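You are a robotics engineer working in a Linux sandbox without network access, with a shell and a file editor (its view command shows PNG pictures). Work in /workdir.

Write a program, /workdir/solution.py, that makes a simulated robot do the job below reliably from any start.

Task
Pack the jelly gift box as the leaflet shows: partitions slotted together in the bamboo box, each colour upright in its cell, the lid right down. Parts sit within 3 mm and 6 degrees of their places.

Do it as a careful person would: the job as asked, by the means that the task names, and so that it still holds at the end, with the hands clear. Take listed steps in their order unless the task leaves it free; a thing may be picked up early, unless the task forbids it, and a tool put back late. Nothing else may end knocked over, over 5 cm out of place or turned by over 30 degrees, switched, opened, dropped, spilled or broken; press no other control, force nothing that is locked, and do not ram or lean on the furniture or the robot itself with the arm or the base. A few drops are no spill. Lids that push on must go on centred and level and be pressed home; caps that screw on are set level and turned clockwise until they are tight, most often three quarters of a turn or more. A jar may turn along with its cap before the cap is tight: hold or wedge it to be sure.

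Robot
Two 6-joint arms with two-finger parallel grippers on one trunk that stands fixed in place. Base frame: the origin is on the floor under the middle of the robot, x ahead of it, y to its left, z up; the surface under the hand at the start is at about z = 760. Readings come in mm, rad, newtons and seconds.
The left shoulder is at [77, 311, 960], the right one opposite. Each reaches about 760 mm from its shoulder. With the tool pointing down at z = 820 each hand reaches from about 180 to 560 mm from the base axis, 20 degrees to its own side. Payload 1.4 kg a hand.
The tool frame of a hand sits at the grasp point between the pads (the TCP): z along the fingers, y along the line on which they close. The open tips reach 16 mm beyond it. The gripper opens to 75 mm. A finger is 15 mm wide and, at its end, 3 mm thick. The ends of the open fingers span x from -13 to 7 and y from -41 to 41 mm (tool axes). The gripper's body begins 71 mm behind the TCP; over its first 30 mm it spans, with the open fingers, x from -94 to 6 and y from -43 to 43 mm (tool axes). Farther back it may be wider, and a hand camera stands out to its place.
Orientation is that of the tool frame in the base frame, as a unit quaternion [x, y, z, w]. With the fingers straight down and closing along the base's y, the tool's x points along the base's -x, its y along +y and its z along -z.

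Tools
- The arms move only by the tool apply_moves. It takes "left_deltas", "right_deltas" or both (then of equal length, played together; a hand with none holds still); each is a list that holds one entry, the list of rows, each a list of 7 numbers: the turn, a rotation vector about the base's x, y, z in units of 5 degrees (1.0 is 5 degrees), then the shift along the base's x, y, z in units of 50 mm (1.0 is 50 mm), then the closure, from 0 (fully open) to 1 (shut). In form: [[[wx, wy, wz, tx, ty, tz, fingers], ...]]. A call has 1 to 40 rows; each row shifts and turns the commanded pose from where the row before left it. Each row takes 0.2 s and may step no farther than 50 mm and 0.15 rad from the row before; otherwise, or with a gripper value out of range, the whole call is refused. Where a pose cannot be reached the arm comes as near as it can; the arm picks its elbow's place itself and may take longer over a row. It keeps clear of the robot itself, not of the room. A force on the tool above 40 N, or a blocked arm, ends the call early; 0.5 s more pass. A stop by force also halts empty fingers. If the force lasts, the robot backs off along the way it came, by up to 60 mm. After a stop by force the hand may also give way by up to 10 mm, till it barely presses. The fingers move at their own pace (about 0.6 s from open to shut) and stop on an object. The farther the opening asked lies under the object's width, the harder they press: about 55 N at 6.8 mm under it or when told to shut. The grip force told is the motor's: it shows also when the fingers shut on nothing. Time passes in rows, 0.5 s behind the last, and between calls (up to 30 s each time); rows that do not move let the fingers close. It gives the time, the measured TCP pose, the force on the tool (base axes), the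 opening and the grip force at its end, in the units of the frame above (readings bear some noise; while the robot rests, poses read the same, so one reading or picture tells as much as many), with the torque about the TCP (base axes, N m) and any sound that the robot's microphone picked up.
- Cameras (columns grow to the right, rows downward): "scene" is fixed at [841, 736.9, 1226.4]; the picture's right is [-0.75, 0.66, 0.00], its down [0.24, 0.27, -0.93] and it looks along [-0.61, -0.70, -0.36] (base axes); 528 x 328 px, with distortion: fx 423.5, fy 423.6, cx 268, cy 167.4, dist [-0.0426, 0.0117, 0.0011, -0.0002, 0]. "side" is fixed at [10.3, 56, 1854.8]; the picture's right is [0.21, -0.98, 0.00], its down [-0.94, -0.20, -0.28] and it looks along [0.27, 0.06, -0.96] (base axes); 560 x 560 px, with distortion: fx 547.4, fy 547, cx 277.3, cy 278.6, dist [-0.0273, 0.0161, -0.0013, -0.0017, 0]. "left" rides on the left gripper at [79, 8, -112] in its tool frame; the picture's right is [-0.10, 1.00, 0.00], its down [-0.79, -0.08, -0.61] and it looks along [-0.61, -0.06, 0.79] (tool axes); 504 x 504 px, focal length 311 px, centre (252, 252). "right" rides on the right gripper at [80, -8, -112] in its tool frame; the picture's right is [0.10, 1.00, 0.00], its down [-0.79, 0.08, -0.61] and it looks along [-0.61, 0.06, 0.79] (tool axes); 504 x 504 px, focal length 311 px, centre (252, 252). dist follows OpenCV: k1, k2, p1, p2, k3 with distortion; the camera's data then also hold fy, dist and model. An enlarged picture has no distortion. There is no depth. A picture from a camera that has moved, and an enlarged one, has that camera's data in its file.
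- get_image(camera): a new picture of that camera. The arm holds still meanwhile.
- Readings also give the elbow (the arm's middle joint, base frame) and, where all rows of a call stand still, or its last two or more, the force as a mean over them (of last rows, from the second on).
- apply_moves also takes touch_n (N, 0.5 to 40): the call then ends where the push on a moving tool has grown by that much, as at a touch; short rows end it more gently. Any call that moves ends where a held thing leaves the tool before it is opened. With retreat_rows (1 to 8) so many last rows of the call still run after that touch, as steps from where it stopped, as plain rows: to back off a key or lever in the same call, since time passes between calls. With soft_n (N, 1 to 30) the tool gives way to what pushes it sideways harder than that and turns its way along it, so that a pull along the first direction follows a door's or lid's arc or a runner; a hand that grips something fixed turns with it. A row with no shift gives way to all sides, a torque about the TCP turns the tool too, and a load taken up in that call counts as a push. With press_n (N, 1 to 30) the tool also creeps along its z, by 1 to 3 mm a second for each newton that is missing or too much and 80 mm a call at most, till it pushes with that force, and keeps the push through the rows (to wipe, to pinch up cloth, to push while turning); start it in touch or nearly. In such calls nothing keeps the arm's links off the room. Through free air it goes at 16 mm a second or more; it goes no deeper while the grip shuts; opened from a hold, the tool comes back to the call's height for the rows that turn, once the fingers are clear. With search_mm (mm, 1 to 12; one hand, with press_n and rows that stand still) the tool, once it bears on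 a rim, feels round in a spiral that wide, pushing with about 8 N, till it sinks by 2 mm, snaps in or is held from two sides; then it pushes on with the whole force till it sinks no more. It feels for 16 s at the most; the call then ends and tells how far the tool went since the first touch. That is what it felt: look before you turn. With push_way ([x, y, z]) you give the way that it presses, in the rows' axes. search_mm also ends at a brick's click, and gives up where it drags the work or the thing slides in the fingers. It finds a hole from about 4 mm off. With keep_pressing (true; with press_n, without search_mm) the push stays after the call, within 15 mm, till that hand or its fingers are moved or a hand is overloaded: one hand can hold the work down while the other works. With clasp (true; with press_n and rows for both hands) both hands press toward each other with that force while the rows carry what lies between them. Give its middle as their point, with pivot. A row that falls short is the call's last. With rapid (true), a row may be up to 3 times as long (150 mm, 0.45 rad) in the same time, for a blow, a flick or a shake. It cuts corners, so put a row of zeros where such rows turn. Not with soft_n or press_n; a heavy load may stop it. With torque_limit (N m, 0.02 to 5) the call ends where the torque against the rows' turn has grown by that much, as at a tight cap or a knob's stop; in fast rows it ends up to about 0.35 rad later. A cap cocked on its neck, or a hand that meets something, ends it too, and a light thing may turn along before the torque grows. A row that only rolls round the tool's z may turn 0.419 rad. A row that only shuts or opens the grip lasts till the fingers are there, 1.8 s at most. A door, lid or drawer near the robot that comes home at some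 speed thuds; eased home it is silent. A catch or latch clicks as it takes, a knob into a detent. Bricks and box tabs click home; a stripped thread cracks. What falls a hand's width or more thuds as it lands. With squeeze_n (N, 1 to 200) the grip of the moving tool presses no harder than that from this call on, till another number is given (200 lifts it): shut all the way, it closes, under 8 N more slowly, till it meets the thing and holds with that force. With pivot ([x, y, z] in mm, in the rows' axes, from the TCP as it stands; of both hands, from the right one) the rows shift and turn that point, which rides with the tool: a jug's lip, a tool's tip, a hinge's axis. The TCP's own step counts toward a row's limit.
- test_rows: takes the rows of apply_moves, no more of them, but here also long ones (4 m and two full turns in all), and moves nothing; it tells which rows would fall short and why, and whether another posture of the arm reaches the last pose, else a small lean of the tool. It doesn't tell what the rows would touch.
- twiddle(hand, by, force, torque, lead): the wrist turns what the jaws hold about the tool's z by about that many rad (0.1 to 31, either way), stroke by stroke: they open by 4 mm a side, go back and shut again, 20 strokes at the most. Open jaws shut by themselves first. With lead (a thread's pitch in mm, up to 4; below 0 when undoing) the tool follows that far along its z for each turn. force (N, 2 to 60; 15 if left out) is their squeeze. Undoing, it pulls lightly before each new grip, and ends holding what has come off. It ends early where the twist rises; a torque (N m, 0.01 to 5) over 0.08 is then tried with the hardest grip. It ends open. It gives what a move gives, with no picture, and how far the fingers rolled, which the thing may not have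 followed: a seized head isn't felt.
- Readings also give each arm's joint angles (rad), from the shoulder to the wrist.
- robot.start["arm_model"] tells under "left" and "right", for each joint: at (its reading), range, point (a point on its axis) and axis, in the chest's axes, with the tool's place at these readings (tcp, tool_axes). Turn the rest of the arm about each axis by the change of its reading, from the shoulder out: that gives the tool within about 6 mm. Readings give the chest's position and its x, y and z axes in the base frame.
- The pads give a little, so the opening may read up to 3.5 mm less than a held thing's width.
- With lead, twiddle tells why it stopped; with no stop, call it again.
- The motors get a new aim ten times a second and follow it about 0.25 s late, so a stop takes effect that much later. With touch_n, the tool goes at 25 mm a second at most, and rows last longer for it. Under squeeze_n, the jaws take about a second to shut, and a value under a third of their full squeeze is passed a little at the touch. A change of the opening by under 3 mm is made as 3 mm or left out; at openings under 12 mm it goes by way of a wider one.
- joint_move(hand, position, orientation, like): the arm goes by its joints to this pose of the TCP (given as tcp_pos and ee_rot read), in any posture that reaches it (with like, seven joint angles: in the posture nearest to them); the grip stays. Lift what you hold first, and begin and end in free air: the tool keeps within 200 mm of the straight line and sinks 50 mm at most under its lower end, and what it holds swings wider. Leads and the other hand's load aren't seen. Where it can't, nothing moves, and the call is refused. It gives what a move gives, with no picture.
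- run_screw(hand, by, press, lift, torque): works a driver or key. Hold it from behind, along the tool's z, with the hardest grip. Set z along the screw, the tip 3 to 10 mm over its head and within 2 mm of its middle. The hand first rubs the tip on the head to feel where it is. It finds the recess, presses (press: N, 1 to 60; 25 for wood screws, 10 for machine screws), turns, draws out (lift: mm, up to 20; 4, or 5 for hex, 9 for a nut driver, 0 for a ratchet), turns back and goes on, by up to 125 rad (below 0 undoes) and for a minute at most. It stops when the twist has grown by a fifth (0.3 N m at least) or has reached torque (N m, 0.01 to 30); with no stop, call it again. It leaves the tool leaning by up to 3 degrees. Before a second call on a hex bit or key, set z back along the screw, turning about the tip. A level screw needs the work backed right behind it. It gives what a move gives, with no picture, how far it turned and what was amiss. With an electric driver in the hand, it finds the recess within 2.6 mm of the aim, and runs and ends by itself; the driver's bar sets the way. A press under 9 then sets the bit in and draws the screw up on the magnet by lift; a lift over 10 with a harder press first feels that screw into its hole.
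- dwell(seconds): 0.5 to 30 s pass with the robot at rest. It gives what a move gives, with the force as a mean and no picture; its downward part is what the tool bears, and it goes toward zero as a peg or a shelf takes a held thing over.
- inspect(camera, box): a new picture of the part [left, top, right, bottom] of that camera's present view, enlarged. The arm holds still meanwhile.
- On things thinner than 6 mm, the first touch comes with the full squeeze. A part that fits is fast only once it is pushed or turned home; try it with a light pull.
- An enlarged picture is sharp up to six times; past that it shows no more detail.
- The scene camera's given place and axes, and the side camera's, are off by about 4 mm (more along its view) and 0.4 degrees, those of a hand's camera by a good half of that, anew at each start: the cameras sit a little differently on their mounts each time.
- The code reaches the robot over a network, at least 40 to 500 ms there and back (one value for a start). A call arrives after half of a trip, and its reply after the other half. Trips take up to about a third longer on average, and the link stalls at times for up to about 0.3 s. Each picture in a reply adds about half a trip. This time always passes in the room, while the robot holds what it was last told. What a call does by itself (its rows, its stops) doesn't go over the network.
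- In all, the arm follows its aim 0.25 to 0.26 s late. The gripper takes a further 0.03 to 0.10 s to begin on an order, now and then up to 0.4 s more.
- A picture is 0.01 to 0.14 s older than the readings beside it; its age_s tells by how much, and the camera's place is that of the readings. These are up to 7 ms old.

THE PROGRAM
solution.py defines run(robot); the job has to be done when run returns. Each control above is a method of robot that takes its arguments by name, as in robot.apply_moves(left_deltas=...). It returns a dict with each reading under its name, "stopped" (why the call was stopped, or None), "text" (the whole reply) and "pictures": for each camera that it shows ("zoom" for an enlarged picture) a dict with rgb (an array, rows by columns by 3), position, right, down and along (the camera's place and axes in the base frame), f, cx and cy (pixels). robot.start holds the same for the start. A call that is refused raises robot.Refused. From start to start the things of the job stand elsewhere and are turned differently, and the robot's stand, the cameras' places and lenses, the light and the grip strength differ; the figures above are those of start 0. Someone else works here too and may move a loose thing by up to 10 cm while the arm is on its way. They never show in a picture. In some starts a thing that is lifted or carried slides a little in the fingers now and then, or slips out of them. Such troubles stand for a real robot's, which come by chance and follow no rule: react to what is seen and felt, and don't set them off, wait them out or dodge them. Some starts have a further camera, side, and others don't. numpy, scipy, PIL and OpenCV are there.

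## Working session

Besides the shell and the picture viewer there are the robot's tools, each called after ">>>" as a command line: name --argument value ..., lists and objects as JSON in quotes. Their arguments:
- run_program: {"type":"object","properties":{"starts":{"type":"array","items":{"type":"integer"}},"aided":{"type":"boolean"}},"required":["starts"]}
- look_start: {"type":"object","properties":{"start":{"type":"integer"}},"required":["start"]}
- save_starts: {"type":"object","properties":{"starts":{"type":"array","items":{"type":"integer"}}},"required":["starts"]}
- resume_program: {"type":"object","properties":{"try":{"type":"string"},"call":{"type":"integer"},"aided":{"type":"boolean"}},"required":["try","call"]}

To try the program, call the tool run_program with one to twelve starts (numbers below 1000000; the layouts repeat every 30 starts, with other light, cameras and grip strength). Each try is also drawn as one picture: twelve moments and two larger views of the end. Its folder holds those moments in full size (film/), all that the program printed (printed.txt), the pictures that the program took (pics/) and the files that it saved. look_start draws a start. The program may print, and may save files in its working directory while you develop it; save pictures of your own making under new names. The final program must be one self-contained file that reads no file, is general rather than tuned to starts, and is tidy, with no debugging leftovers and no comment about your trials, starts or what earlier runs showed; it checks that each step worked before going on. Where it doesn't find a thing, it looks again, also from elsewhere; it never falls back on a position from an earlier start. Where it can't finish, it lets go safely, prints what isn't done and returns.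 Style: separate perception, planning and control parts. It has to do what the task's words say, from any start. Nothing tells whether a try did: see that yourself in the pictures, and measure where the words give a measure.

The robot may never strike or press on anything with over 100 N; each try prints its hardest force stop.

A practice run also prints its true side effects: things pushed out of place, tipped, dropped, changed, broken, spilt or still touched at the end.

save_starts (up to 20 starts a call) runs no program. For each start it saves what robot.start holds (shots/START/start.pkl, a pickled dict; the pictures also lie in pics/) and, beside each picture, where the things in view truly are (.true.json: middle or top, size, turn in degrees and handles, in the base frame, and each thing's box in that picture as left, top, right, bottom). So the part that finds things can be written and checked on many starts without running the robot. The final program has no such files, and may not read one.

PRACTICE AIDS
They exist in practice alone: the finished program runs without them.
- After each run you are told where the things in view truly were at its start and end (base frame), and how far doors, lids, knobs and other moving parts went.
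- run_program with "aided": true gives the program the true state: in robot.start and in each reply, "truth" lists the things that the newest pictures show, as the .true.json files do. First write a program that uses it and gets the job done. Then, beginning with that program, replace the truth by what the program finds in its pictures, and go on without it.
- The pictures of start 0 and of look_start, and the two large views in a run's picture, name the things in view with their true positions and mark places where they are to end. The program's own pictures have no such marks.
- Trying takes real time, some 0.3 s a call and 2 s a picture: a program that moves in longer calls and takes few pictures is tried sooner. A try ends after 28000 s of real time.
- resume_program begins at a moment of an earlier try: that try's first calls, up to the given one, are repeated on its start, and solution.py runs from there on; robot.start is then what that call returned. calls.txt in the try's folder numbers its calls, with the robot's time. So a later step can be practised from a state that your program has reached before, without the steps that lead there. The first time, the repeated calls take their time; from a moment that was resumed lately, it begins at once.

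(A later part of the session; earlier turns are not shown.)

```bash
cd /workdir && cat parts/4_planning.py parts/5_control.py
```

```text
# ======================================================================================
# Planning
# ======================================================================================

TRANSIT = TABLE + 112       # the tool's height for moves across the table
STAND_EDGE = 160            # the robot's stand reaches out to this x, at about that height
EASE = 1.6                  # the room to the joints' limits, in tenths of a radian, that allows for slips
CAMERA = (80, 0, -112)      # in the hand's frame


# ---- Postures and paths ----

def bearing(chain, point):
    """The direction from the arm's foot to a point."""
    away = point[:2] - chain.points[0, :2]
    return np.arctan2(away[1], away[0])


def posture(chain, pose, room=1.0):
    """The joints for a pose with the elbow up, or None if they leave too little room to their limits."""
    swing = bearing(chain, pose[:3, 3])
    roll = wrap(swing - yaw_of(pose) + np.pi)
    joints, miss = chain.solve(pose, np.array([swing, 0.7, 1.2, 1.0, 1.57, roll]))
    free = np.minimum(joints - chain.limits[:, 0], chain.limits[:, 1] - joints)
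    return joints if miss < 0.1 and free.min() > 0.1 * room else None


def line(chain, joints, goal, step):
    """Joints along the straight line to a pose, or as near to it as they can, at most step mm apart."""
    start = chain.pose(joints)
    way = gap(goal, start)
    count = int(np.ceil(max(norm(way[:3]), norm(way[3:]) * 330, 0.01) / step))
    path = []
    for i in range(count):
        joints = chain.solve(between(start, goal, (i + 1) / count), joints)[0]
        path.append(joints)
    return path


def swing_path(chain, joints, end):
    """Joints along an even sweep between two postures that does not dip on the way."""
    first, last = chain.pose(joints), chain.pose(end)
    way = gap(last, first)
    count = int(np.ceil(max(norm(way[:3]) / 30, norm(way[3:]) / 0.09, np.abs(end - joints).max() / 0.1, 1)))
    path = []
    for part in np.arange(1, count + 1) / count:
        mean = joints + (end - joints) * part
        path.append(chain.solve(at_height(chain.pose(mean), first[2, 3] + way[2] * part), mean)[0])
    return path


# ---- Views ----

def facing(point, distance, yaw, pitch, roll=0.0):
    """The hand's pose that shows a point at a distance, clear of the fingers in the picture."""
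    pose = hand_pose(point, yaw, pitch) @ nudge([0, 0, 0, roll, 0, 0])
    return pose @ flat(0.25 * distance - 80, 0, 112 - 0.97 * distance)


def viewpoint(arm, point, distance, swing, pitch_degrees):
    """The view of a point that comes nearest to the wanted one and is within reach, or None."""
    for share in (1, 0.5):
        for pitch in sorted(range(-30, 51, 5), key=lambda p: abs(p - pitch_degrees)):
            pose = facing(point, distance, bearing(arm.chain, point) + share * swing, pitch * DEG)
            if pose[2, 3] > TABLE + 100 and arm.reaches(pose, room=1.8):
                return pose
    return None


def calibration_views(chain, box, count):
    """Views of the box from postures as different as can be, in the order of the wrist's roll."""
    centre = box[:3, 3] + [0, 0, 15]
    poses = [facing(centre, distance, bearing(chain, centre) + swing * DEG, pitch * DEG, roll * DEG)
             for distance in (220, 290) for swing in (-65, -30, 0, 30, 65)
             for pitch in (0, 18, 36) for roll in (-15, 15)]
    options = [(pose, posture(chain, pose, 1.5)) for pose in poses if pose[2, 3] > TABLE + 115 and nearness(pose) > 190]
    options = [option for option in options if option[1] is not None]
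    scale = np.array([3, 2, 1.5, 2, 2, 1])
    chosen = options[:1]
    while len(chosen) < min(count, len(options)):
        chosen.append(max(options, key=lambda o: min(norm((o[1] - c[1]) * scale) for c in chosen)))
    return [pose for pose, joints in sorted(chosen, key=lambda c: c[1][5])]


def nearness(pose):
    """The least x of a hand's tips, camera and heel: the robot's own body lies that way."""
    return carry(pose, [(0, 0, 0), CAMERA, (-94, 0, -85)])[:, 0].min()


def outward(pose):
    """For a low pose close to the robot's body: the point farther out from which the way in is straight."""
    close = nearness(pose) < 230 and pose[2, 3] < TRANSIT + 40
    return flat(close * max(330 - pose[0, 3], 0), 0, 0) @ pose


# ---- Grips ----

@dataclass
class Handling:
    """How a kind of part is held and carried."""
    opening: float          # of the fingers, on the way down to it
    release: float          # of the fingers, in the box
    squeeze: float
    widths: tuple           # the openings that show that it is held
    carry_height: float     # of its foot
    hover: np.ndarray       # its pose over its seat, from which it goes in
    grips: list             # poses of the hand in the part's frame, the best first
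    awkward_grips: list     # more of them, for when those do not reach


def grip_at(point, yaw, pitch_degrees, depth):
    """The hand's pose that puts a spot on the pads, so far beyond the TCP, at the point."""
    return hand_pose(point, yaw, pitch_degrees * DEG) @ flat(2, 0, -depth)


def entry(shape, along, far, near):
    """A partition's pose over its seat: shifted along itself, its ends' feet at these heights."""
    length = 2 * shape.corners[:, 0].max()
    return nudge([along, 0, (far + near) / 2, 0, np.arcsin((near - far) / length), 0])


def strip_grips(places, height, *pitches):
    return [grip_at((x, 0, height), 0, pitch, 10) for x in places for pitch in pitches]


def cup_grips(*pitches):
    return [grip_at((0, 0, 36), 0, pitch, 7) for pitch in pitches]


def bow_grips(yaw, *pitches):
    return [grip_at((0, 0, 58), yaw, pitch, 9) for pitch in pitches]


HANDLING = {
    LONG: Handling(15, 15, 200, (1.2, 4.5), TABLE + 82, entry(LONG, -1.25, 27, 36),
                   strip_grips([-33], 19, 5, 12, 19), strip_grips([-33], 19, 26, 33)),
    SHORT: Handling(15, 15, 200, (1.2, 4.5), TABLE + 82, entry(SHORT, -1.25, 27, 36),
                    strip_grips([18, -18], 17, 5, 12, 19), strip_grips([18, -18], 17, 26) + strip_grips([18, -18], 17, 33)),
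    CUP: Handling(54, 46, 12, (27, 38), TABLE + 58, flat(0, 0, 6), cup_grips(15, 20, 8, 0), cup_grips(25, -10, 30)),
    LID: Handling(70, 70, 25, (14, 52), TABLE + 60, flat(0, 0, 30), bow_grips(np.pi / 2, 5, 10, 15, 20),
                  bow_grips(np.pi / 2, 25, 30, 35) + bow_grips(0, 5, 15, 25, 35)),
}
BOX_GRIPS = [grip_at((106, -25, 22), np.pi / 2, pitch, 10) for pitch in range(5, 41, 5)]


def turnings(chain, shape, pose):
    """The poses in which a thing looks the same."""
    if shape is CUP:
        yaws = np.r_[0, bearing(chain, pose[:3, 3]) + np.arange(-80, 81, 20) * DEG]
        return [pose @ flat(0, 0, 0, yaw - yaw_of(pose)) for yaw in yaws]
    return [pose, pose @ flat(0, 0, 0, np.pi)]


def leaned(pose, degrees):
    """A partition's pose, with its top leaned away from the robot."""
    pivot = flat(0, 0, 14)
    return pose @ pivot @ nudge([0, 0, 0, -np.sign(pose[0, 1]) * degrees * DEG, 0, 0]) @ inv(pivot)


def approach(pose, grip, back=12):
    """The hand's pose for a close look at a part that it is about to take, past the stand's edge."""
    hand = raised(pose @ flat(-back, 0, 0) @ grip, 45)
    return flat(max(STAND_EDGE - carry(hand, CAMERA)[0], 0), 0, 0) @ hand


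def fingers_fit(cup, neighbours):
    """Whether the open fingers, to both sides of a cup along its y, miss the other cups."""
    places = [np.abs(carry(inv(cup), other.pose[:3, 3])[:2]) for other in neighbours if other.shape is CUP]
    return all(norm(place) < 20 or norm(np.maximum(place - (10, 33), 0)) > 21.5 for place in places)


def suited(arm, shape, pose, grip, room=1.0, lean=0, neighbours=()):
    """The turning of a pose at which the arm can come to a part, hold it by that grip and lift it; or None."""
    def twist(option):
        return abs(wrap(yaw_of(option @ grip) + np.pi - bearing(arm.chain, option[:3, 3])))

    for option in sorted(turnings(arm.chain, shape, pose), key=twist):
        part = leaned(option, lean)
        hand, look = part @ grip, approach(part, grip)
        lifted = at_height(part @ HANDLING[shape].hover, HANDLING[shape].carry_height) @ grip
        way = at_height(look, max(look[2, 3], TRANSIT)), raised(hand, 32), hand, lifted
        if fingers_fit(option, neighbours) and arm.reaches(*way, room=room):
            return option
    return None


@dataclass
class Transfer:
    arm: "Arm"
    start: np.ndarray       # the part's pose, turned to suit the arm
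    grip: np.ndarray
    lean: float             # of the hand, in degrees, to keep it off the robot's body
    stop: np.ndarray        # where it goes, in the box's frame


def plan_transfer(arm, shape, grips, places, box, stops, room, neighbours=()):
    """A way to take a part from one of the places to the first of the stops that allows it; or None."""
    @cache
    def start_for(index, lean):
        starts = (suited(arm, shape, place, grips[index], 1.0, lean, neighbours) for place in places)
        return next((start for start in starts if start is not None), None)

    for stop in stops:
        usable = cache(lambda index: suited(arm, shape, box @ stop, grips[index], room) is not None)
        for lean in (0, 6, 12, 18, 24) if shape is SHORT else (0,):
            for index, grip in enumerate(grips):
                if usable(index) and start_for(index, lean) is not None:
                    return Transfer(arm, start_for(index, lean), grip, lean, stop)
    return None


def plan_route(arms, part, places, box, free_cells=(), neighbours=()):
    """A transfer of a part to its seat, or else to a free cell from which it can go on; or None."""
    def stops(grips):
        yield part.seat
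        for cell in free_cells:
            if any(plan_transfer(arm, part.shape, grips, [box @ cell], box, [part.seat], EASE) for arm in arms):
                yield cell

    handling = HANDLING[part.shape]
    for grips, room in ((handling.grips, EASE), (handling.grips + handling.awkward_grips, 1.0)):
        for arm in arms:
            transfer = plan_transfer(arm, part.shape, grips, places, box, stops(grips), room, neighbours)
            if transfer:
                return transfer
    return None


def resting_place(arm, shape, seat, grip):
    """Where a partition can lie on top of the box: the long one along a wall, a short one
    from a wall to the long one, with the grip between the two."""
    along, aside = (0, 53) if shape is LONG else (14 * np.sign(grip[0, 3]), 12)
    places = [seat @ flat(along, side * aside, RIM - FLOOR) for side in (1, -1)]
    places.sort(key=lambda place: norm(place[:2, 3] - arm.chain.points[0, :2]))
    return next((place for place in places if arm.reaches(place @ grip, room=0.5)), places[0])


def at_ease(arm, shape, seat):
    return any(suited(arm, shape, seat, grip, EASE) is not None for grip in HANDLING[shape].grips)


def near_place(long_partition):
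    """The place for the box that is handiest for both arms: beside the board, toward the robot."""
    board = flat(*long_partition[:2, 3], TABLE, wrap(yaw_of(long_partition) + np.pi / 2, np.pi) - np.pi / 2)
    return board @ flat(-273, max(-60, 385 - board[0, 3]), 0)


def offset(thing, seat):
    """How far a thing's farthest corner is from where its seat puts it, sideways and in height."""
    local = inv(seat) @ thing.pose
    spare = yaw_of(local) if thing.shape is CUP else yaw_of(local) - wrap(yaw_of(local), np.pi)
    errors = carry(local @ flat(0, 0, 0, -spare), thing.shape.corners) - thing.shape.corners
    return norm(errors[:, :2], axis=1).max(), np.abs(errors[:, 2]).max()


# ======================================================================================
# Control
# ======================================================================================

def camera_pose(picture):
    axes = np.c_[picture["right"], picture["down"], picture["along"]]
    return frame(Rotation.from_matrix(axes).as_matrix(), picture["position"])


class Arm:
    """One arm with its hand and camera. Poses and joints are true ones, not the readings.

    A joint trails its command by a dead band of friction, so the command leads the wanted
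    angle in the direction of travel."""

    FRICTION = np.array([4, 15, 10, 7, 7, 8]) * 1e-3
    BACKLASH = np.array([0.12 * DEG, 0, 0, 0, 0, 0])
    RUN_UP = np.array([9, 24, 16, 12, 14, 16]) * 1e-3       # travel that gets a joint sliding evenly

    def __init__(self, robot, side):
        self.robot, self.side = robot, side
        self.chain = Chain(robot.start, side)
        self.errors = np.zeros(12)                          # the joints' zeros, the camera's mount
        self.heading = np.zeros(6)                          # each joint's last direction, -1 to 1
        self.closure = 0.0
        self._note(robot.start)
        self.command = self.chain.pose(self.reading)
        self.design_mount = inv(self.command) @ camera_pose(robot.start["pictures"][side])
        self.aim = self.joints

    @property
    def slack(self):
        return -self.BACKLASH * self.heading

    @property
    def joints(self):
        return self.reading + self.errors[:6] + self.slack

    @property
    def pose(self):
        return self.chain.pose(self.joints)

    def correct(self, errors):
        self.aim = self.aim + errors[:6] - self.errors[:6]
        self.errors = errors

    def _note(self, reply):
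        tool = frame(Rotation.from_quat(reply[self.side + "_ee_rot"]).as_matrix(), reply[self.side + "_tcp_pos"])
        self.reading = self.chain.solve(tool, np.array(reply[self.side + "_joint angles"])[Chain.JOINTS])[0]
        self.opening = reply[self.side + "_gripper_width"]
        self.force = np.array(reply[self.side + "_contact_force"])

    def _row(self, step):
        return np.r_[step[3:] / (5 * DEG), step[:3] / 50, self.closure].tolist()

    def _start_afresh(self):
        """After a stop, the command is where the arm has got to."""
        self.aim = self.joints
        self.command = self.chain.pose(self.reading + self.FRICTION * self.heading)

    def reaches(self, *poses, room=1.0):
        """Whether the joints allow these poses and the robot's own body leaves room for them."""
        postures = [posture(self.chain, pose, room) for pose in poses]
        if any(joints is None for joints in postures):
            return False
        if min(map(nearness, poses)) > 260:
            return True
        margin = flat(*min(room, 1) * np.array([-6, 0, -4]))
        stops = [margin @ self.chain.pose(joints - self.errors[:6]) for joints in postures]
        stops = [self.command, outward(stops[0])] + stops + [outward(stops[-1])]
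        rows = [self._row(gap(end, start)) for start, end in zip(stops, stops[1:])]
        return "body" not in self.robot.test_rows(**{self.side + "_deltas": [rows]})["text"]

    def _play(self, rows, **options):
        for first in range(0, len(rows), 40):
            try:
                reply = self.robot.apply_moves(**{self.side + "_deltas": [rows[first:first + 40]]}, **options)
            except self.robot.Refused as refusal:
                self._start_afresh()
                raise Trouble("a move was refused: %s" % refusal)
            self._note(reply)
            if reply["stopped"]:
                log("EVENT stop", reply["stopped"], self.force, show(self.pose)) #DEV
                self._start_afresh()
                raise Trouble("the %s arm stopped: %s" % (self.side, reply["stopped"]))

    def follow(self, path):
        """Takes the joints through a path, a row or more for each of its points."""
        rows = []
        for joints in path:
            haste = abs(joints - self.aim)[Chain.ELBOW] / (0.06 * joints[Chain.ELBOW])
            self.heading = np.clip(self.heading + (joints - self.aim) / 7e-4, -1, 1)
            self.aim = joints
            command = self.chain.pose(joints - self.errors[:6] - self.slack + self.FRICTION * self.heading)
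            step = gap(command, self.command)
            parts = int(max(norm(step[:3]) / 48, norm(step[3:]) / 0.145, haste)) + 1
            rows += [self._row(step / parts)] * parts
            self.command = command
        self._play(rows)

    @property
    def lag(self):
        """The shift and the turn by which the hand falls short of its aim."""
        return gap(self.chain.pose(self.aim), self.pose)

    def arrive(self):
        """Checks a move through free air, and adds a share of what it fell short to all later ones."""
        step = -0.6 * self.lag
        if norm(self.lag[:3]) > 30:
            log("SHORT", self.lag) #DEV
            self._start_afresh()
            raise Trouble("the %s arm fell short" % self.side)
        self.command = frame(turn(step[3:]) @ self.command[:3, :3], self.command[:3, 3] + step[:3])

    def slide(self, goal, step=5.0):
        """Moves the hand along a straight line."""
        self.follow(line(self.chain, self.aim, goal, step))

    def lift(self, height, step=5.0):
        self.slide(raised(self.chain.pose(self.aim), height), step)

    def urge(self, depth):
        """Adds a way down to this move and all later ones."""
        self._play([self._row(np.array([0, 0, -depth / 2, 0, 0, 0]))] * 2)

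    def travel(self, goal, height=TRANSIT):
        """Goes up to a safe height, across, and down to the goal."""
        here = self.chain.pose(self.aim)
        here, above = (at_height(pose, max(height, pose[2, 3])) for pose in (here, goal))
        end = posture(self.chain, above, room=0.3)
        if end is None:
            raise Trouble("a pose is out of reach")
        path = line(self.chain, self.aim, here, 15)
        path += line(self.chain, path[-1], outward(here), 25)
        way_in = line(self.chain, end, outward(above), 25)[::-1] + [end]
        path += swing_path(self.chain, path[-1], way_in[0]) + way_in[1:]
        self.follow(path + line(self.chain, end, goal, 15))
        self.arrive()

    def stroke(self, goal, rise=16.0):
        """Comes down to the goal from above. Every joint runs up to its angle the same way each
        time, so that a stroke's shortfall repeats and can be taken out of the next one."""
        path = line(self.chain, self.aim, raised(goal, rise), 8)
        down = np.array([path[-1]] + line(self.chain, path[-1], goal, rise / 4.99))
        travel = down[-1] - down[0]
        way = np.where(travel < -self.RUN_UP / 4, -1, 1)
        extra = way * np.maximum(self.RUN_UP - way * travel, 0)
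        fade = np.linspace(1, 0, len(down))[:, None]
        self.follow(path[:-1] + [down[0] - extra] + list(down - extra * fade))
        self.arrive()

    def miss(self, goal, points=((0, 0, 0),)):
        """How far the given points of the hand are from where the goal puts them; height counts less."""
        return norm((carry(self.pose, points) - carry(goal, points)) * [1, 1, 0.3], axis=1).max()

    def settle(self, goal, within, points=((0, 0, 0),), tries=5):
        for _ in range(tries):
            self.stroke(goal)
            log("stroke %.1f" % self.miss(goal, points), self.lag * [1, 1, 1, 1e3, 1e3, 1e3]) #DEV
            if self.miss(goal, points) < within:
                break

    def grip(self, opening, squeeze=None):
        self.closure = 1 - opening / 75
        self._play([[0.0] * 6 + [self.closure]] * 2, **({"squeeze_n": squeeze} if squeeze else {}))

    def look(self):
        if self.joints[Chain.ELBOW] < 0.8:
            self._note(self.robot.dwell(seconds=1.0))       # a stretched arm is slow to come to rest
        reply = self.robot.get_image(camera=self.side)
        picture = reply["pictures"][self.side]
        self.reading = self.chain.solve(camera_pose(picture) @ inv(self.design_mount), self.reading)[0]
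        view = View(picture, self.pose @ self.design_mount @ nudge(self.errors[6:]), self.side, self.opening)
        keep(view, self, reply) #DEV
        return view
```

```bash
cd /workdir && cat parts/6_job.py
```

```text
# ======================================================================================
# The job
# ======================================================================================

# For each kind of part: where it is looked for first, from the box's first place, and the
# height of what it stands on.
STORES = {LONG: (-100, -270, BOARD), SHORT: (-140, -270, BOARD), LID: (30, -270, BOARD), CUP: (-75, 260, TRAY)}

# Views to search from: how far aside of that place they aim, their swing and their pitch in degrees.
SURVEYS = [((0, 0), 0, 0), ((-40, 0), 60, 0), ((50, 0), -20, 0), ((-40, 0), -60, 0), ((-50, 0), 20, 20),
           ((60, 90), 0, 0), ((60, -90), 0, 0), ((-60, 90), 0, 0), ((-60, -90), 0, 0)]

# How uncertain a part's pose is: where it was spotted, in the hand, and where it was set in.
ON_THE_TABLE = {LONG: spread(3, 3, 2, 0.3, 0.3, 1), SHORT: spread(3, 3, 2, 0.3, 0.3, 1),
                CUP: spread(3, 3, 2, 0.3, 0.3, 0.1), LID: spread(3, 3, 2, 1.5, 1.5, 1)}
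IN_THE_HAND = {LONG: spread(1.5, 1.5, 1, 0.5, 0.5, 0.7), SHORT: spread(1.5, 1.5, 1, 0.5, 0.5, 0.7),
               CUP: spread(2, 2, 0.02, 0.3, 0.5, 0.1), LID: spread(2, 2, 1, 2, 1, 2)}
AFTER_A_SLIP = {LONG: spread(3, 1.5, 3, 0.5, 5, 0.7), SHORT: spread(3, 1.5, 3, 0.5, 5, 0.7),
                CUP: spread(4, 2, 3, 1, 5, 0.1), LID: spread(5, 5, 5, 6, 3, 4)}
IN_THE_BOX = {LONG: spread(0.3, 0.3, 3, 1, 2, 0.2), SHORT: spread(0.3, 0.3, 3, 1, 3, 0.3),
              CUP: spread(3, 3, 0.5, 1, 1, 0.1), LID: spread(1, 1, 3, 2, 2, 1)}
ATTEMPTS = 8


class Job:
    def __init__(self, robot):
        self.left, self.right = Arm(robot, "left"), Arm(robot, "right")
        self.arm = None             # the arm at work; the other one is parked
        self.box = Thing("box", BOX)
        self.home = None            # where the box stood at first
        self.todo, self.packed = packing_list(), []
        self.load = None            # the part in the hand
        self.held = None            # its pose in the hand
        self.origin = None          # where it was taken from
        self.unseen = 0             # in how many pictures it was not made out
        self.strays = []            # the shape and the place of each part that slipped out
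        self.crowded = False        # whether the board has yet to be led away from the robot
        self.near = None            # the handiest place for the box
        self.pulls = 0              # how often the box was pulled toward it

    # ---- Arms and looks ----

    def park(self, arm):
        side = 1 if arm is self.left else -1
        arm.travel(hand_pose((280, 400 * side, TABLE + 190), -0.2 * side, 5 * DEG))

    def use(self, arm):
        if arm is not self.arm:
            self.park(self.left if arm is self.right else self.right)
            self.arm = arm

    def arms_for(self, part):
        return [self.left, self.right] if part.shape is CUP else [self.right, self.left]

    def look_at(self, point, distance, swing=0.0, pitch_degrees=0):
        pose = viewpoint(self.arm, np.r_[point[:2], TABLE + 20], distance, swing, pitch_degrees)
        if pose is None:
            return None
        self.arm.travel(pose)
        return self.arm.look()

    # ---- The box ----

    def contents(self):
        return [Thing(part.name, CUP, self.box.pose @ part.seat) for part in self.packed if part.shape is CUP]

    def free_cells(self, part):
        """Where a cup may stand for a while, when it has to change hands."""
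        return [other.seat for other in self.todo[::-1] if other.shape is part.shape is CUP and other is not part]

    def like_box(self, pose):
        """Of the two poses in which the box looks the same, the one nearer to the last."""
        turned = self.box.pose is not None and abs(wrap(yaw_of(pose) - yaw_of(self.box.pose))) > np.pi / 2
        return pose @ flat(0, 0, 0, np.pi * turned)

    def find_box(self):
        last = [] if self.box.pose is None else [self.box.pose[:2, 3]]
        for point in last + [(460, -40), (520, 40), (400, -120), (400, 60), (540, -140), (320, 0)]:
            view = self.look_at(point, 330)
            pose = view and spot_box(view, point, 0.6, self.contents())
            if pose is not None:
                self.box.pose = at_height(levelled(self.like_box(pose)), TABLE)
                return
        raise Trouble("the box was not found")

    def track_box(self, view, others=()):
        """Brings the box's pose up to date from a close view of it."""
        guess, others = at_height(levelled(self.box.pose), TABLE), self.contents() + list(others)
        pose = refit(view, self.box.shape, guess, spread(4, 4, 2, 0.4, 0.4, 2), others, reach=16)
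        if pose is None:
            self.find_box()
            raise Trouble("the box was not where it had been")
        self.box.pose = pose

    def sight_box(self, arm, count):
        self.use(arm)
        sightings = []
        for pose in calibration_views(arm.chain, self.box.pose, count):
            if arm.reaches(pose):
                arm.travel(pose)
                view = arm.look()
                seen = spot_box(view, self.box.pose[:2, 3], 0.75)
                if seen is not None:
                    sightings.append((arm, arm.reading, arm.slack, inv(view.pose) @ self.like_box(seen)))
        return sightings

    def calibrate(self):
        """Looks at the box from many postures, to learn where hands and cameras truly are."""
        arms = [self.right, self.left]
        for count in (6, 7, 9, 11):
            self.use(self.right)
            self.find_box()
            sightings = [sighting for arm in arms for sighting in self.sight_box(arm, count)]
            while min(sum(sighting[0] is arm for sighting in sightings) for arm in arms) >= 5:
                pose, errors, misses = calibrate(arms, sightings, self.box.pose)
                log("calibrated", *[sum(s[0] is arm for s in sightings) for arm in arms], show(pose), misses, "%.2f" % np.sqrt(np.mean(misses ** 2))) #DEV
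                if misses.max() < 4:
                    self.box.pose = pose
                    for arm in arms:
                        arm.correct(errors[arm])
                    return
                del sightings[misses.argmax()]
        raise Trouble("the looks at the box do not agree")

    def box_is_handy(self):
        return all(at_ease(self.arms_for(part)[0], part.shape, self.box.pose @ part.seat) for part in self.todo)

    def pull_box(self, goal):
        """Pinches the box's end wall and slides the box over the table."""
        arm = self.right
        self.use(arm)
        arm.grip(26)
        grip = next((grip for grip in BOX_GRIPS if arm.reaches(at_height(self.box.pose @ grip, TRANSIT), goal @ grip)), None)
        if grip is None:
            raise Trouble("the box is out of reach")
        arm.travel(raised(self.box.pose @ grip, 45))
        self.track_box(arm.look())
        self.descend(self.box.pose @ grip)
        arm.grip(0, 40)
        log("box pinched", arm.opening) #DEV
        if 4 < arm.opening < 9:
            arm.slide(at_height(goal, self.box.pose[2, 3]) @ grip, 5)
            self.box.pose = arm.pose @ inv(grip)
        arm.grip(26)
        arm.lift(35)

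    def bring_box_near(self):
        """Pulls the box to where both arms reach all its cells, unless it is there or holds cups."""
        while self.pulls < 3 and not self.contents() and norm(self.near[:2, 3] - self.box.pose[:2, 3]) > 45:
            if self.box_is_handy():
                break
            self.pulls += 1
            self.pull_box(self.near)
            self.calibrate()

    # ---- Taking a part ----

    def search(self, part, first_view=0):
        """Looks for things of a part's shape. Gives those that it sees, view by view."""
        self.use(self.arms_for(part)[0])
        *store, z = STORES[part.shape]
        views = [(self.home + store + aside, *way) for aside, *way in SURVEYS[first_view:] + SURVEYS[:first_view]]
        strays = [(place, swing, 0) for shape, place in self.strays if shape is part.shape for swing in (0, 50)]
        for point, swing, pitch in strays + views:
            view = self.look_at(point, 320, swing * DEG, pitch)
            things = view and spot(view, part.shape, point, 170, z, [self.box] if part.shape in (LONG, SHORT) else self.contents())
            if things:
                yield sorted(things, key=lambda thing: norm(thing.pose[:2, 3] - self.box.pose[:2, 3]))

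    def fetch(self, part, attempt):
        """Finds a part and takes it."""
        self.use(self.arms_for(part)[0])
        self.arm.grip(HANDLING[part.shape].opening)
        for things in self.search(part, attempt % 4):
            places = [thing.pose for thing in things if thing.colour == part.colour]
            if places and self.box.covers(places[0][:3, 3], -20):
                part.stop = at_height(levelled(inv(self.box.pose) @ places[0]), FLOOR)
                return
            transfer = places and plan_route(self.arms_for(part), part, places, self.box.pose, self.free_cells(part), things)
            if transfer:
                return self.pick(part, transfer, HANDLING[part.shape].opening)
        raise Trouble("no %s was found within reach" % part.name)

    def descend(self, pose):
        self.arm.settle(raised(pose, 16), 2.0, tries=3)
        self.arm.slide(pose, 3)
        if -self.arm.lag[2] > 6:
            raise Trouble("the hand does not get down to its grip")

    def look_closely(self, part, transfer):
        """The exact pose of a part that the hand is about to take."""
        doubt = (ON_THE_TABLE if part.stop is None or part.shape is CUP else IN_THE_BOX)[part.shape]
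        start = leaned(transfer.start, transfer.lean)
        self.arm.travel(approach(start, transfer.grip))
        for back in (-20, None):
            view, guess, cups = self.arm.look(), transfer.start, []
            if part.shape is CUP:
                guess, cups = nearest_cup(view, guess, part.colour)
            pose = track(view, part.shape, guess, (doubt, 12))
            if pose is not None and (part.colour is None or cup_colour(view, pose) in (part.colour, None)):
                if part.stop is None and not fingers_fit(pose, cups):
                    raise Trouble("another cup stands in the fingers' way")
                return pose
            if back:
                self.arm.slide(raised(approach(start, transfer.grip, back), 15), 10)
        raise Trouble("the %s is not where it was" % part.name)

    def pick(self, part, transfer, opening):
        arm, grip = transfer.arm, transfer.grip
        self.use(arm)
        arm.grip(opening)
        part.pose = self.look_closely(part, transfer)
        self.descend(leaned(part.pose, transfer.lean) @ grip)
        log("at grip", arm.lag[:3], "lean", transfer.lean) #DEV
        arm.grip(0, HANDLING[part.shape].squeeze)
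        log("gripped", arm.opening, arm.lag[:3]) #DEV
        self.held = inv(grip)
        self.held[[0, 2], 3] = (inv(arm.pose) @ leaned(part.pose, transfer.lean))[[0, 2], 3]
        self.load, self.origin, self.unseen, part.stop = part, part.pose, 0, transfer.stop
        self.check_hold()
        if self.crowded:
            self.lead_board(22)
        arm.lift(30, 4)
        self.check_hold()

    def shorts_are_crowded(self):
        """Whether a short partition stands too close to the robot's body to be taken."""
        for shorts in islice(self.search(Thing("short partition", SHORT)), 4):
            if any(suited(self.arm, SHORT, short.pose, HANDLING[SHORT].grips[1], lean=12) is None for short in shorts):
                return True
            if len(shorts) == 3:
                break
        return False

    def lead_board(self, distance):
        """Slides the board away from the robot, by the long partition that stands in it."""
        arm, start, pushed = self.arm, self.arm.pose, 0
        self.crowded = False
        while pushed < 2.5 * distance and (gone := arm.pose[0, 3] - start[0, 3]) < distance - 2:
            pushed += min(distance - gone, 12)
            arm.slide(flat(pushed, 0, 0) @ start, 3)
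            log("board shift", pushed, arm.lag[:3], arm.force) #DEV
        arm.slide(flat(arm.pose[0, 3] - start[0, 3] - 3, 0, 0) @ start, 3)
        self.origin = arm.pose @ self.held

    def check_hold(self):
        least, most = HANDLING[self.load.shape].widths
        if not least < self.arm.opening < most:
            part, self.load = self.load, None
            part.stop = None
            self.strays.insert(0, (part.shape, (self.arm.pose @ self.held)[:2, 3]))
            log("EVENT lost", part.name, self.arm.opening, show(self.arm.pose @ self.held)) #DEV
            self.arm.grip(HANDLING[part.shape].release)
            raise Trouble("the %s is not in the hand" % part.name)

    def track_load(self, view):
        """Brings the pose of the part in the hand up to date."""
        shape, guess = self.load.shape, self.arm.pose @ self.held
        pose = track(view, shape, guess, (IN_THE_HAND[shape], 8), (AFTER_A_SLIP[shape], 24))
        if pose is None:
            self.unseen += 1
            if self.unseen == 1 and shape in (CUP, LID):
                raise Trouble("the %s is not seen in the hand" % self.load.name)
            log("EVENT unseen") #DEV
            pose = guess                            # the fingers' opening tells that it is still there
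        log("held moved", show(inv(self.held) @ inv(self.arm.pose) @ pose)) #DEV
        self.load.pose, self.held = pose, inv(self.arm.pose) @ pose

    def look_at_load(self):
        self.check_hold()
        view = self.arm.look()
        self.track_load(view)
        self.track_box(view, [self.load])

    # ---- Setting it in ----

    def carry_over(self):
        """Carries the load over its place. Gives that place, turned as the load will sit in it."""
        arm, part, handling = self.arm, self.load, HANDLING[self.load.shape]
        for part.stop in [part.stop] + self.free_cells(part):
            seat = suited(arm, part.shape, self.box.pose @ part.stop, inv(self.held), room=0.35)
            if seat is not None:
                break
        else:
            raise Trouble("the seat of the %s is out of reach" % part.name)
        above = at_height(seat @ handling.hover, handling.carry_height) @ inv(self.held)
        back = flat(above[0, 3] - arm.pose[0, 3], 0, 0) @ at_height(arm.pose, above[2, 3])
        if part.shape is LID and back[0, 3] < arm.pose[0, 3] - 30 and arm.reaches(back):
            arm.travel(back, back[2, 3])
        arm.travel(above, above[2, 3])
        return inv(self.box.pose) @ seat

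    def line_up(self, seat, within):
        """Brings the load to its hover, by eye."""
        arm, part = self.arm, self.load
        half = part.shape.corners[:, 0].max()
        for attempt in range(6):
            self.look_at_load()
            goal = self.box.pose @ seat @ HANDLING[part.shape].hover @ inv(self.held)
            ends = carry(self.held, [(-half, 0, 0), (half, 0, 0)])
            log("line up %.1f" % arm.miss(goal, ends), show(inv(self.box.pose @ seat) @ part.pose)) #DEV
            if arm.miss(goal, ends) < within + 0.15 * attempt:
                return
            arm.settle(goal, within, ends, tries=4)
        raise Trouble("the %s does not come to rest over its seat" % part.name)

    def lower(self, pose, step, allowed):
        """Slides the load to a pose. If it stays too high even when urged on, it is held up."""
        self.arm.slide(pose @ inv(self.held), step)
        if -self.arm.lag[2] > allowed - 1:
            self.arm.urge(4)
        log("lowered", self.arm.lag * [1, 1, 1, 1e3, 1e3, 1e3], self.arm.force) #DEV
        self.check_hold()
        if -self.arm.lag[2] > allowed:
            raise Trouble("the %s is held up" % self.load.name)

    def level_load(self, seat):
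        """Rests a partition on top of the box in a light grip. It turns level in the fingers,
        and its height in them, which its hand's camera hardly sees, is known."""
        arm, part = self.arm, self.load
        self.look_at_load()
        rest = resting_place(arm, part.shape, self.box.pose @ seat, inv(self.held))
        arm.settle(raised(rest, 12) @ inv(self.held), 1.3, tries=4)
        arm.slide(raised(rest, -1) @ inv(self.held), 2)
        arm.grip(0, 8)
        arm.slide(raised(rest, -6) @ inv(self.held), 1)
        arm.grip(0, HANDLING[part.shape].squeeze)
        level = at_height(levelled(arm.pose @ self.held), rest[2, 3])
        log("levelled", arm.lag[:3], arm.force, show(inv(arm.pose @ self.held) @ level)) #DEV
        self.held = inv(arm.pose) @ level
        arm.lift(15, 3)

    def slot_in(self, seat, attempt):
        """One end goes into its groove first and feels for its back, then the other end follows."""
        self.level_load(seat)
        seat = seat @ flat((0, 0, -1.5, 1.5)[attempt % 4], 0, 0)
        self.line_up(seat, 0.9)
        shape, seat = self.load.shape, self.box.pose @ seat
        self.lower(seat @ entry(shape, -1.25, 17.5, 26.5), 2, 3)
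        self.lower(seat @ entry(shape, 2.5, 17.5, 26.5), 1, 4)
        self.lower(seat @ entry(shape, 2.5, 12, 12), 2, 5)
        self.lower(seat @ entry(shape, 2, -4, -4), 2, 8)

    def stand_in(self, seat):
        """Once the cup stands on the floor its height is known, and a look tells its place exactly."""
        for attempt in range(4):
            self.line_up(seat, 1.0)
            self.lower(raised(self.box.pose @ seat, -4), 1.5, 12)
            view = self.arm.look()
            self.track_box(view, [Thing("cup", CUP, self.arm.pose @ self.held)])
            guess = self.box.pose @ at_height(inv(self.box.pose) @ self.arm.pose @ self.held, FLOOR)
            self.held = inv(self.arm.pose) @ guess
            self.track_load(view)
            log("standing", show(inv(self.box.pose @ seat) @ self.load.pose)) #DEV
            if offset(self.load, self.box.pose @ seat)[0] < 1.4 + 0.2 * attempt:
                return
            self.arm.lift(10, 3)

    def cover(self, seat):
        self.line_up(seat, 1.0)
        self.lower(raised(self.box.pose @ seat, -8), 2, 14)

    def let_go(self):
        self.arm.grip(HANDLING[self.load.shape].release)
        self.load = None
        self.arm.lift(35, 4)

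    def set_in(self, attempt):
        seat = self.carry_over()
        if self.load.shape is CUP:
            self.stand_in(seat)
        elif self.load.shape is LID:
            self.cover(seat)
        else:
            self.slot_in(seat, attempt)
        self.let_go()

    def inspect(self, part):
        """Looks from the side at a part that was set in. Gives whether it sits in its seat."""
        stop = self.box.pose @ part.stop
        across = wrap(yaw_of(stop) + np.pi / 2 - bearing(self.arm.chain, stop[:3, 3]), np.pi) * (part.shape is not CUP)
        for swing, pitch in ((0, 15), (30, 0), (-30, 30)):
            view = self.look_at(stop[:3, 3], 290 if part.shape is LID else 220, across + swing * DEG, pitch)
            if view:
                self.track_box(view, [Thing(part.name, part.shape, stop)])
                part.pose = refit(view, part.shape, self.box.pose @ part.stop, IN_THE_BOX[part.shape], (), 12)
                if part.pose is not None:
                    aside, high = offset(part, self.box.pose @ part.seat)
                    log("seated %.1f %.1f" % (aside, high), show(inv(self.box.pose @ part.seat) @ part.pose)) #DEV
                    return aside < (5 if part.shape is LID else 2.2) and high < 2.5
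        part.stop = None
        raise Trouble("the %s is not in the box" % part.name)

    def retake(self, part):
        """Takes hold of a part that is in the box, but not yet in its seat."""
        transfer = plan_route(self.arms_for(part), part, [part.pose], self.box.pose)
        if transfer is None:
            raise Trouble("the %s cannot be taken again" % part.name)
        self.pick(part, transfer, HANDLING[part.shape].release)

    def back_off(self):
        try:
            self.arm.lift(25, 4)
            if self.load:
                self.check_hold()
        except Trouble as trouble:
            print("While backing off:", trouble)

    def put_back(self):
        """Sets the load down where it was taken from."""
        hand = self.origin @ inv(self.held)
        above = at_height(self.origin, HANDLING[self.load.shape].carry_height) @ inv(self.held)
        self.arm.travel(above, above[2, 3])
        self.arm.settle(raised(hand, 16), 1.5)
        self.arm.slide(raised(hand, -2), 2)
        self.let_go()

    def withdraw(self):
        """Leaves the hands empty and clear of the work."""
        try:
            if self.load:
                self.put_back()
            if self.arm:
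                self.park(self.arm)
        except Trouble as trouble:
            print("While withdrawing:", trouble)

    # ---- The steps in their order ----

    def pack(self, part):
        for attempt in range(ATTEMPTS):
            try:
                log("=====", part.name, attempt) #DEV
                if part.stop is None:
                    self.bring_box_near()
                    self.fetch(part, attempt)
                if self.load:
                    self.set_in(attempt)
                if self.inspect(part):
                    return
                self.retake(part)
            except Trouble as trouble:
                print("Trying again:", trouble)
                self.back_off()
        raise Trouble("the %s could not be packed" % part.name)

    def run(self):
        self.calibrate()
        self.home = self.box.pose[:2, 3].copy()
        partitions = next(self.search(self.todo[0]), None)
        if partitions is None:
            raise Trouble("the long partition was not found")
        self.near = near_place(partitions[0].pose)
        self.crowded = self.shorts_are_crowded()
        while self.todo:
            if self.todo[0].shape is LID:
                for cup in [part for part in self.packed if part.shape is CUP]:
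                    self.pack(cup)
            part = self.todo[0]
            self.pack(part)
            self.packed.append(self.todo.pop(0))
            if part.shape in (LONG, SHORT):
                self.box.shape = self.box.shape.joined(part.shape, part.seat)


def run(robot):
    job = Job(robot)
    try:
        job.run()
    except Trouble as trouble:
        print("Stopped:", trouble)
        print("Not packed:", ", ".join(part.name for part in job.todo))
    job.withdraw()
```

```bash
cd /workdir && cat u6.py u7.py dev.py devhooks.py build.py ed.py rep.py; ls /tmp/*.pkl; ls runs | tail -30
```

```text
from dev import *
# collect strip pictures with fits near true partitions
D=[]
for run in (29,31,32,34,35):
  for d in sorted(glob.glob(f'runs/{run:03d}_start*')):
    st=int(d.split('start')[1]); seen=set()
    for f in fits(run,st):
        if f[1] in('LONG','SHORT') and f[4]>.65:
            sd=pickle.load(open(d+'/shot%03d.pkl'%f[0],'rb'))
            T=[t for t in sd['truth'] if t['name']==('long' if f[1]=='LONG' else 'short')+' partition']
            if not T: continue
            c=f[2][:3,3]; t=min(T,key=lambda t:norm(c[:2]-t['centre'][:2]))
            e=carry(inv(f[2]),t['centre'])
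            held=c[2]>780
            if abs(e[0])<17 and abs(e[1])<20 and abs(wrap(yaw_of(f[2])-t['yaw']*DEG,np.pi))<.1 and (f[0],tuple(t['centre'])) not in seen:
                seen.add((f[0],tuple(t['centre']))); 
                kind='held' if held else 'box' if c[2]<765.6 and t['centre'][2]==776 else 'far' if sd['pose'][2,3]>990 else 'near'
                if kind!='box' and t['centre'][2]!=776: D.append((run,st,f[0],f[1],f[2],kind,sd['pic'],sd['pose'],sd['side'],sd['opening']))
pickle.dump(D,open('/tmp/strips.pkl','wb')); print(len(D))
from dev import *
D=pickle.load(open('/tmp/strips.pkl','rb'))
def profiles(view,shape,pose,shifts):
    half, steps, out = shape.corners[:, 0].max(), np.arange(-3.75, 4, 0.5), []
    for sign in (1, -1):
        profile = np.array([(half, 0, 0), (half, 0, 20), (half - 2, 0, 22), (half - 7, 0, 22)]) * [sign, 1, 1]
        pixels = view.project(carry(pose, profile)); inward = unit(pixels[3] - pixels[2]); corner = profile[(pixels @ inward).argmin()]
        if view.shows(view.project(carry(pose, [corner + (3 * sign, 0, 0), corner]))).all():
            ends = view.project(carry(pose, corner + np.outer(shifts, (1, 0, 0))))
            out.append(sample(view.rgb, ends[:, None] + steps[:, None] * inward))
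    return out
sh=np.linspace(-6,6,61); P=[]
for run,st,n,nm,T,kind,pic,pose,side,op in D:
    v=View(pic,pose,side,op); v.rgb=pic['rgb'].astype(np.float32); g=v.rgb[400:480,150:350].mean((0,1))
    P.append((run,st,n,kind,profiles(v,globals()[nm],T,sh),g,end_contrasts(v,globals()[nm],T,sh)))
pickle.dump(P,open('/tmp/prof.pkl','wb'))
for kind in('far','near','held'):
    I=[];O=[];B=[]
    for run,st,n,k,pr,g,c in P:
        if k==kind:
            for p in pr:
                q=p[30]/g*g.mean(); I.append(tint_of(q[10:]).mean()); O.append(tint_of(q[:5]).mean()); B.append((q[:5].mean()/g.mean(),q[10:].mean()/g.mean(),p[30][:5].min(-1).mean()))
    pc=lambda a:np.percentile(a,[1,5,25,50,75,95,99],axis=0).T
    print(kind,len(I),'in',pc(I),'out',pc(O)); print(pc(B))
import glob,pickle,json,sys,time
from PIL import Image
for _f in sorted(glob.glob('/workdir/parts/[0-9]*.py')): exec(compile(open(_f).read(),_f,'exec'))
np.set_printoptions(precision=2,suppress=True,linewidth=200)
def campose(p): return frame(Rotation.from_matrix(np.c_[p['right'],p['down'],p['along']]).as_matrix(),p['position'])
def toolpose(r,h): return frame(Rotation.from_quat(r[h+'_ee_rot']).as_matrix(),r[h+'_tcp_pos'])
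def draw(view,things,S=2,im=None,col=(255,0,255)):
    if im is None:
        im=view.rgb.copy(); im[view.masked]=im[view.masked]*.7+40
        im=cv2.resize(im.astype(np.uint8),None,fx=S,fy=S,interpolation=cv2.INTER_CUBIC)
    for sh,T in things:
        P=sh.points[~sh.hides(carry(inv(T),view.pose[:3,3]),sh.points)]
        for u in (view.project(carry(T,P))+.5)*S-.5:
            if 0<=u[0]<im.shape[1]-1 and 0<=u[1]<im.shape[0]-1: cv2.circle(im,(int(round(u[0])),int(round(u[1]))),1 if S>2 else 0,col,-1)
    return im
def save(ims,cols,name='v/a.png'):
    ims=list(ims)
    while len(ims)%cols: ims.append(ims[0]*0)
    Image.fromarray(np.vstack([np.hstack(ims[i:i+cols]) for i in range(0,len(ims),cols)])).save(name)
def show(T): return np.r_[T[:3,3],np.degrees(gap(T,levelled(T))[3:5]),np.degrees(yaw_of(T))]
def shot(run,n):
    d=pickle.load(open(glob.glob(f'runs/{run:03d}_*/shot{n:03d}.pkl')[0],'rb')); v=View(d['pic'],d['pose'],d['side'],d['opening']); v.d=d; v.n=n; return v
def truth(v,name): return [flat(*t['centre'][:2],t['foot_top_z'][0],t['yaw']*DEG) for t in v.d['truth'] if t['name']==name]
def crop(v,things,point,half=40,S=6):
    im=draw(v,things,S); u=((v.project(np.array(point,float))+.5)*S).astype(int); h=half*S
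    im=np.pad(im,((h,h),(h,h),(0,0))); u=np.clip(u,0,504*S); return im[u[1]:u[1]+2*h,u[0]:u[0]+2*h]
def face(v,T,xs,zs,y,S,axis='xz',step=2):
    x,z=np.meshgrid(np.arange(xs[0],xs[1],1/S),np.arange(zs[1],zs[0],-1/S))
    P={'xz':[x,x*0+y,z],'xy':[x,z,x*0+y],'yz':[x*0+y,x,z]}[axis]
    im=np.clip(sample(v.rgb,v.project(carry(T,np.dstack(P))),cv2.INTER_CUBIC),0,255).astype(np.uint8).copy()
    for a in range(-130,130,step):
        for b in range(-70,70,step): cv2.circle(im,(int((a-xs[0])*S),int((zs[1]-b)*S)),1 if a%10==0 and b%10==0 else 0,(255,255,0),-1)
    return im
def note(*a): pass
def log(*a): print(*a)
def fits(run,start=None):
    f=open(rundir(run,start)+'/fits.pkl','rb'); out=[]
    while True:
        try: out.append(pickle.load(f))
        except EOFError: return out
def rundir(run,start=None): return glob.glob(f'/workdir/runs/{run:03d}_start{"*" if start is None else start}')[0]
def shot(run,n,start=None):
    d=pickle.load(open(rundir(run,start)+f'/shot{n:03d}.pkl','rb')); v=View(d['pic'],d['pose'],d['side'],d['opening']); v.d=d; v.n=n; return v
def multi(items,cols,S=1.2,h=380):
    ims=[]
    for run,st,n in items:
        v=shot(run,n,st); im=draw(v,[],S)
        for f in fits(run,st):
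            if f[0]==n and f[4]>.3: draw(v,[(globals()[f[1]],f[2])],S,im,(0,255,0) if f[4]>.65 else (255,0,255))
        im=np.ascontiguousarray(im[:int(h*S)]); cv2.putText(im,'%d:%d'%(st,n),(5,18),0,.6,(255,255,0),2); ims.append(im)
    save(ims,cols)

import pickle, sys
np.set_printoptions(precision=1, suppress=True, linewidth=200)
SHOTS = []
_LOG = open("log.txt", "w")
NAMES = {SHINY_CUP: "SHINY_CUP", BOX: "BOX", CUP: "CUP", LID: "LID", LONG: "LONG", SHORT: "SHORT"}
TRUE = {SHINY_CUP: "jelly cup", BOX: "bamboo box", CUP: "jelly cup", LID: "clear lid", LONG: "long partition", SHORT: "short partition"}
def log(*a): print(*a, file=_LOG, flush=True)
_print = print
def print(*a, **k):
    _print(*a, **k)
    if not k: _print("PRINT", *a, file=_LOG, flush=True)
def keep(view, arm, reply):
    view.n = len(SHOTS)
    SHOTS.append(1)
    pic = reply["pictures"][arm.side]
    view.truth = reply.get("truth")
    pickle.dump(dict(pic=pic, pose=view.pose, side=arm.side, opening=arm.opening, tool=arm.pose, truth=reply.get("truth"),
                     time=reply.get("time_s"), errors=arm.errors), open("shot%03d.pkl" % view.n, "wb"))
def note(view, shape, fit, guess):
    pickle.dump((view.n, NAMES.get(shape,"BOX"), fit.pose, guess, fit.support, fit.count), open("fits.pkl", "ab"))
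    c = carry(fit.pose, [0, 0, shape.corners[:, 2].max() / 2]); tr = ""
    T = [t for t in view.truth or [] if t["name"].endswith(TRUE.get(shape,"bamboo box"))]
    if T:
        t = min(T, key=lambda t: norm(c - t["centre"])); tr = "err %s yaw %s tilt %s" % (c - t["centre"], t["yaw"], t["tilt"])
    if fit.support > .6 or sys._getframe(2).f_code.co_name != "spot": log("    #%d %s" % (view.n, NAMES.get(shape,"BOX")), show(fit.pose), "%.2f %d" % (fit.support, fit.count), tr, ["%.2f" % e for e in fit.ends] or "")
def show(T): return np.r_[T[:3,3],np.degrees(gap(T,levelled(T))[3:5]),np.degrees(yaw_of(T))]
import glob,sys,re
# build.py [final | job file]
final='final' in sys.argv
parts=sorted(glob.glob('parts/[0-9]*.py'))
extra=[a for a in sys.argv[1:] if a.endswith('.py')]
src=''.join(open(p).read() for p in parts)
if final: src=''.join(l for l in src.splitlines(True) if '#DEV' not in l)
else: src+=open('devhooks.py').read()+''.join(open(p).read() for p in extra)
compile(src,'solution.py','exec'); open('solution.py','w').write(src); print(len(src.splitlines()),'lines')
def sub(f,a,b,n=1):
    f='/workdir/parts/'+{1:'1_geometry',2:'2_shapes',3:'3_perception',4:'4_planning',5:'5_control',6:'6_job'}[f]+'.py' if isinstance(f,int) else f
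    s=open(f).read(); assert s.count(a)>=1,(f,a); assert n==0 or s.count(a)==1,('many',a); open(f,'w').write(s.replace(a,b))
# rep.py run : one line per part, and the true result
import sys,glob,re,pickle,numpy as np
for d in sorted(glob.glob(f'/workdir/runs/{int(sys.argv[1]):03d}_start*'),key=lambda d:int(d.split('start')[1])):
    try: L=open(d+'/log.txt').read()
    except FileNotFoundError: continue
    o=[]
    for l in L.splitlines():
        if l.startswith('calibrated'): o.append('cal'+l.split()[1]+l.split()[2]+':'+l.split()[-1])
        elif l.startswith('====='): w=l.split(); o.append('|'+w[1][:3]+(w[-1] if w[-1]!='0' else ''))
        elif l.startswith('seated'): w=l.split(); o.append(w[1]+'/'+w[2])
        elif l.startswith('PRINT'): o.append('<'+l[6:].replace('Trying again: ','').replace('the ','').replace('partition ','')[:60]+'>')
        elif l.startswith(('SHORT','EVENT')): o.append('['+l+']')
        elif l.startswith('levelled'): v=l.split('[')[-1].rstrip(']').split(); o.append('L%s,%s'%(v[2],v[4]))
        elif l.startswith('held moved'):
            v=np.array(re.findall(r'-?[\d.]+',l),float)
            if np.abs(v[:3]).max()>2 or np.abs(v[3:]).max()>2: o.append('(slid %s)'%v)
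    print(d.split('_')[-1],len(glob.glob(d+'/shot*')),'pics',' '.join(o))
    # things that jumped between pictures
    last={}; ev=[]
    for f in sorted(glob.glob(d+'/shot*.pkl')):
        T=pickle.load(open(f,'rb'))['truth'] or []
        for t in T:
            if t['name'] in('jelly cup','short partition'):
                if t['tilt']>15 and ('tilt',t['name']) not in last: last['tilt',t['name']]=1; ev.append(f"#{f[-7:-4]} {t['name']} tilt {t['tilt']} at {t['centre']}")
                continue
            c=np.array(t['centre']); p=last.get(t['name'])
            if p is not None and np.linalg.norm(c[:2]-p[:2])>6 and abs(c[2]-p[2])<5 and c[2]<805: ev.append(f"#{f[-7:-4]} {t['name']} {c-p}")
            last[t['name']]=c
    if ev: print('     moved:','; '.join(ev))
/tmp/prof.pkl
/tmp/strips.pkl
030_start2
031_start11
031_start15
031_start16
031_start17
031_start2
031_start35
032_start15
032_start2
032_start30
032_start31
032_start33
032_start34
033_start2
034_start15
034_start32
034_start37
034_start42
035_start36
035_start38
035_start39
035_start40
035_start41
035_start43
035_start44
035_start45
035_start46
035_start47
035_start48
035_start49
```

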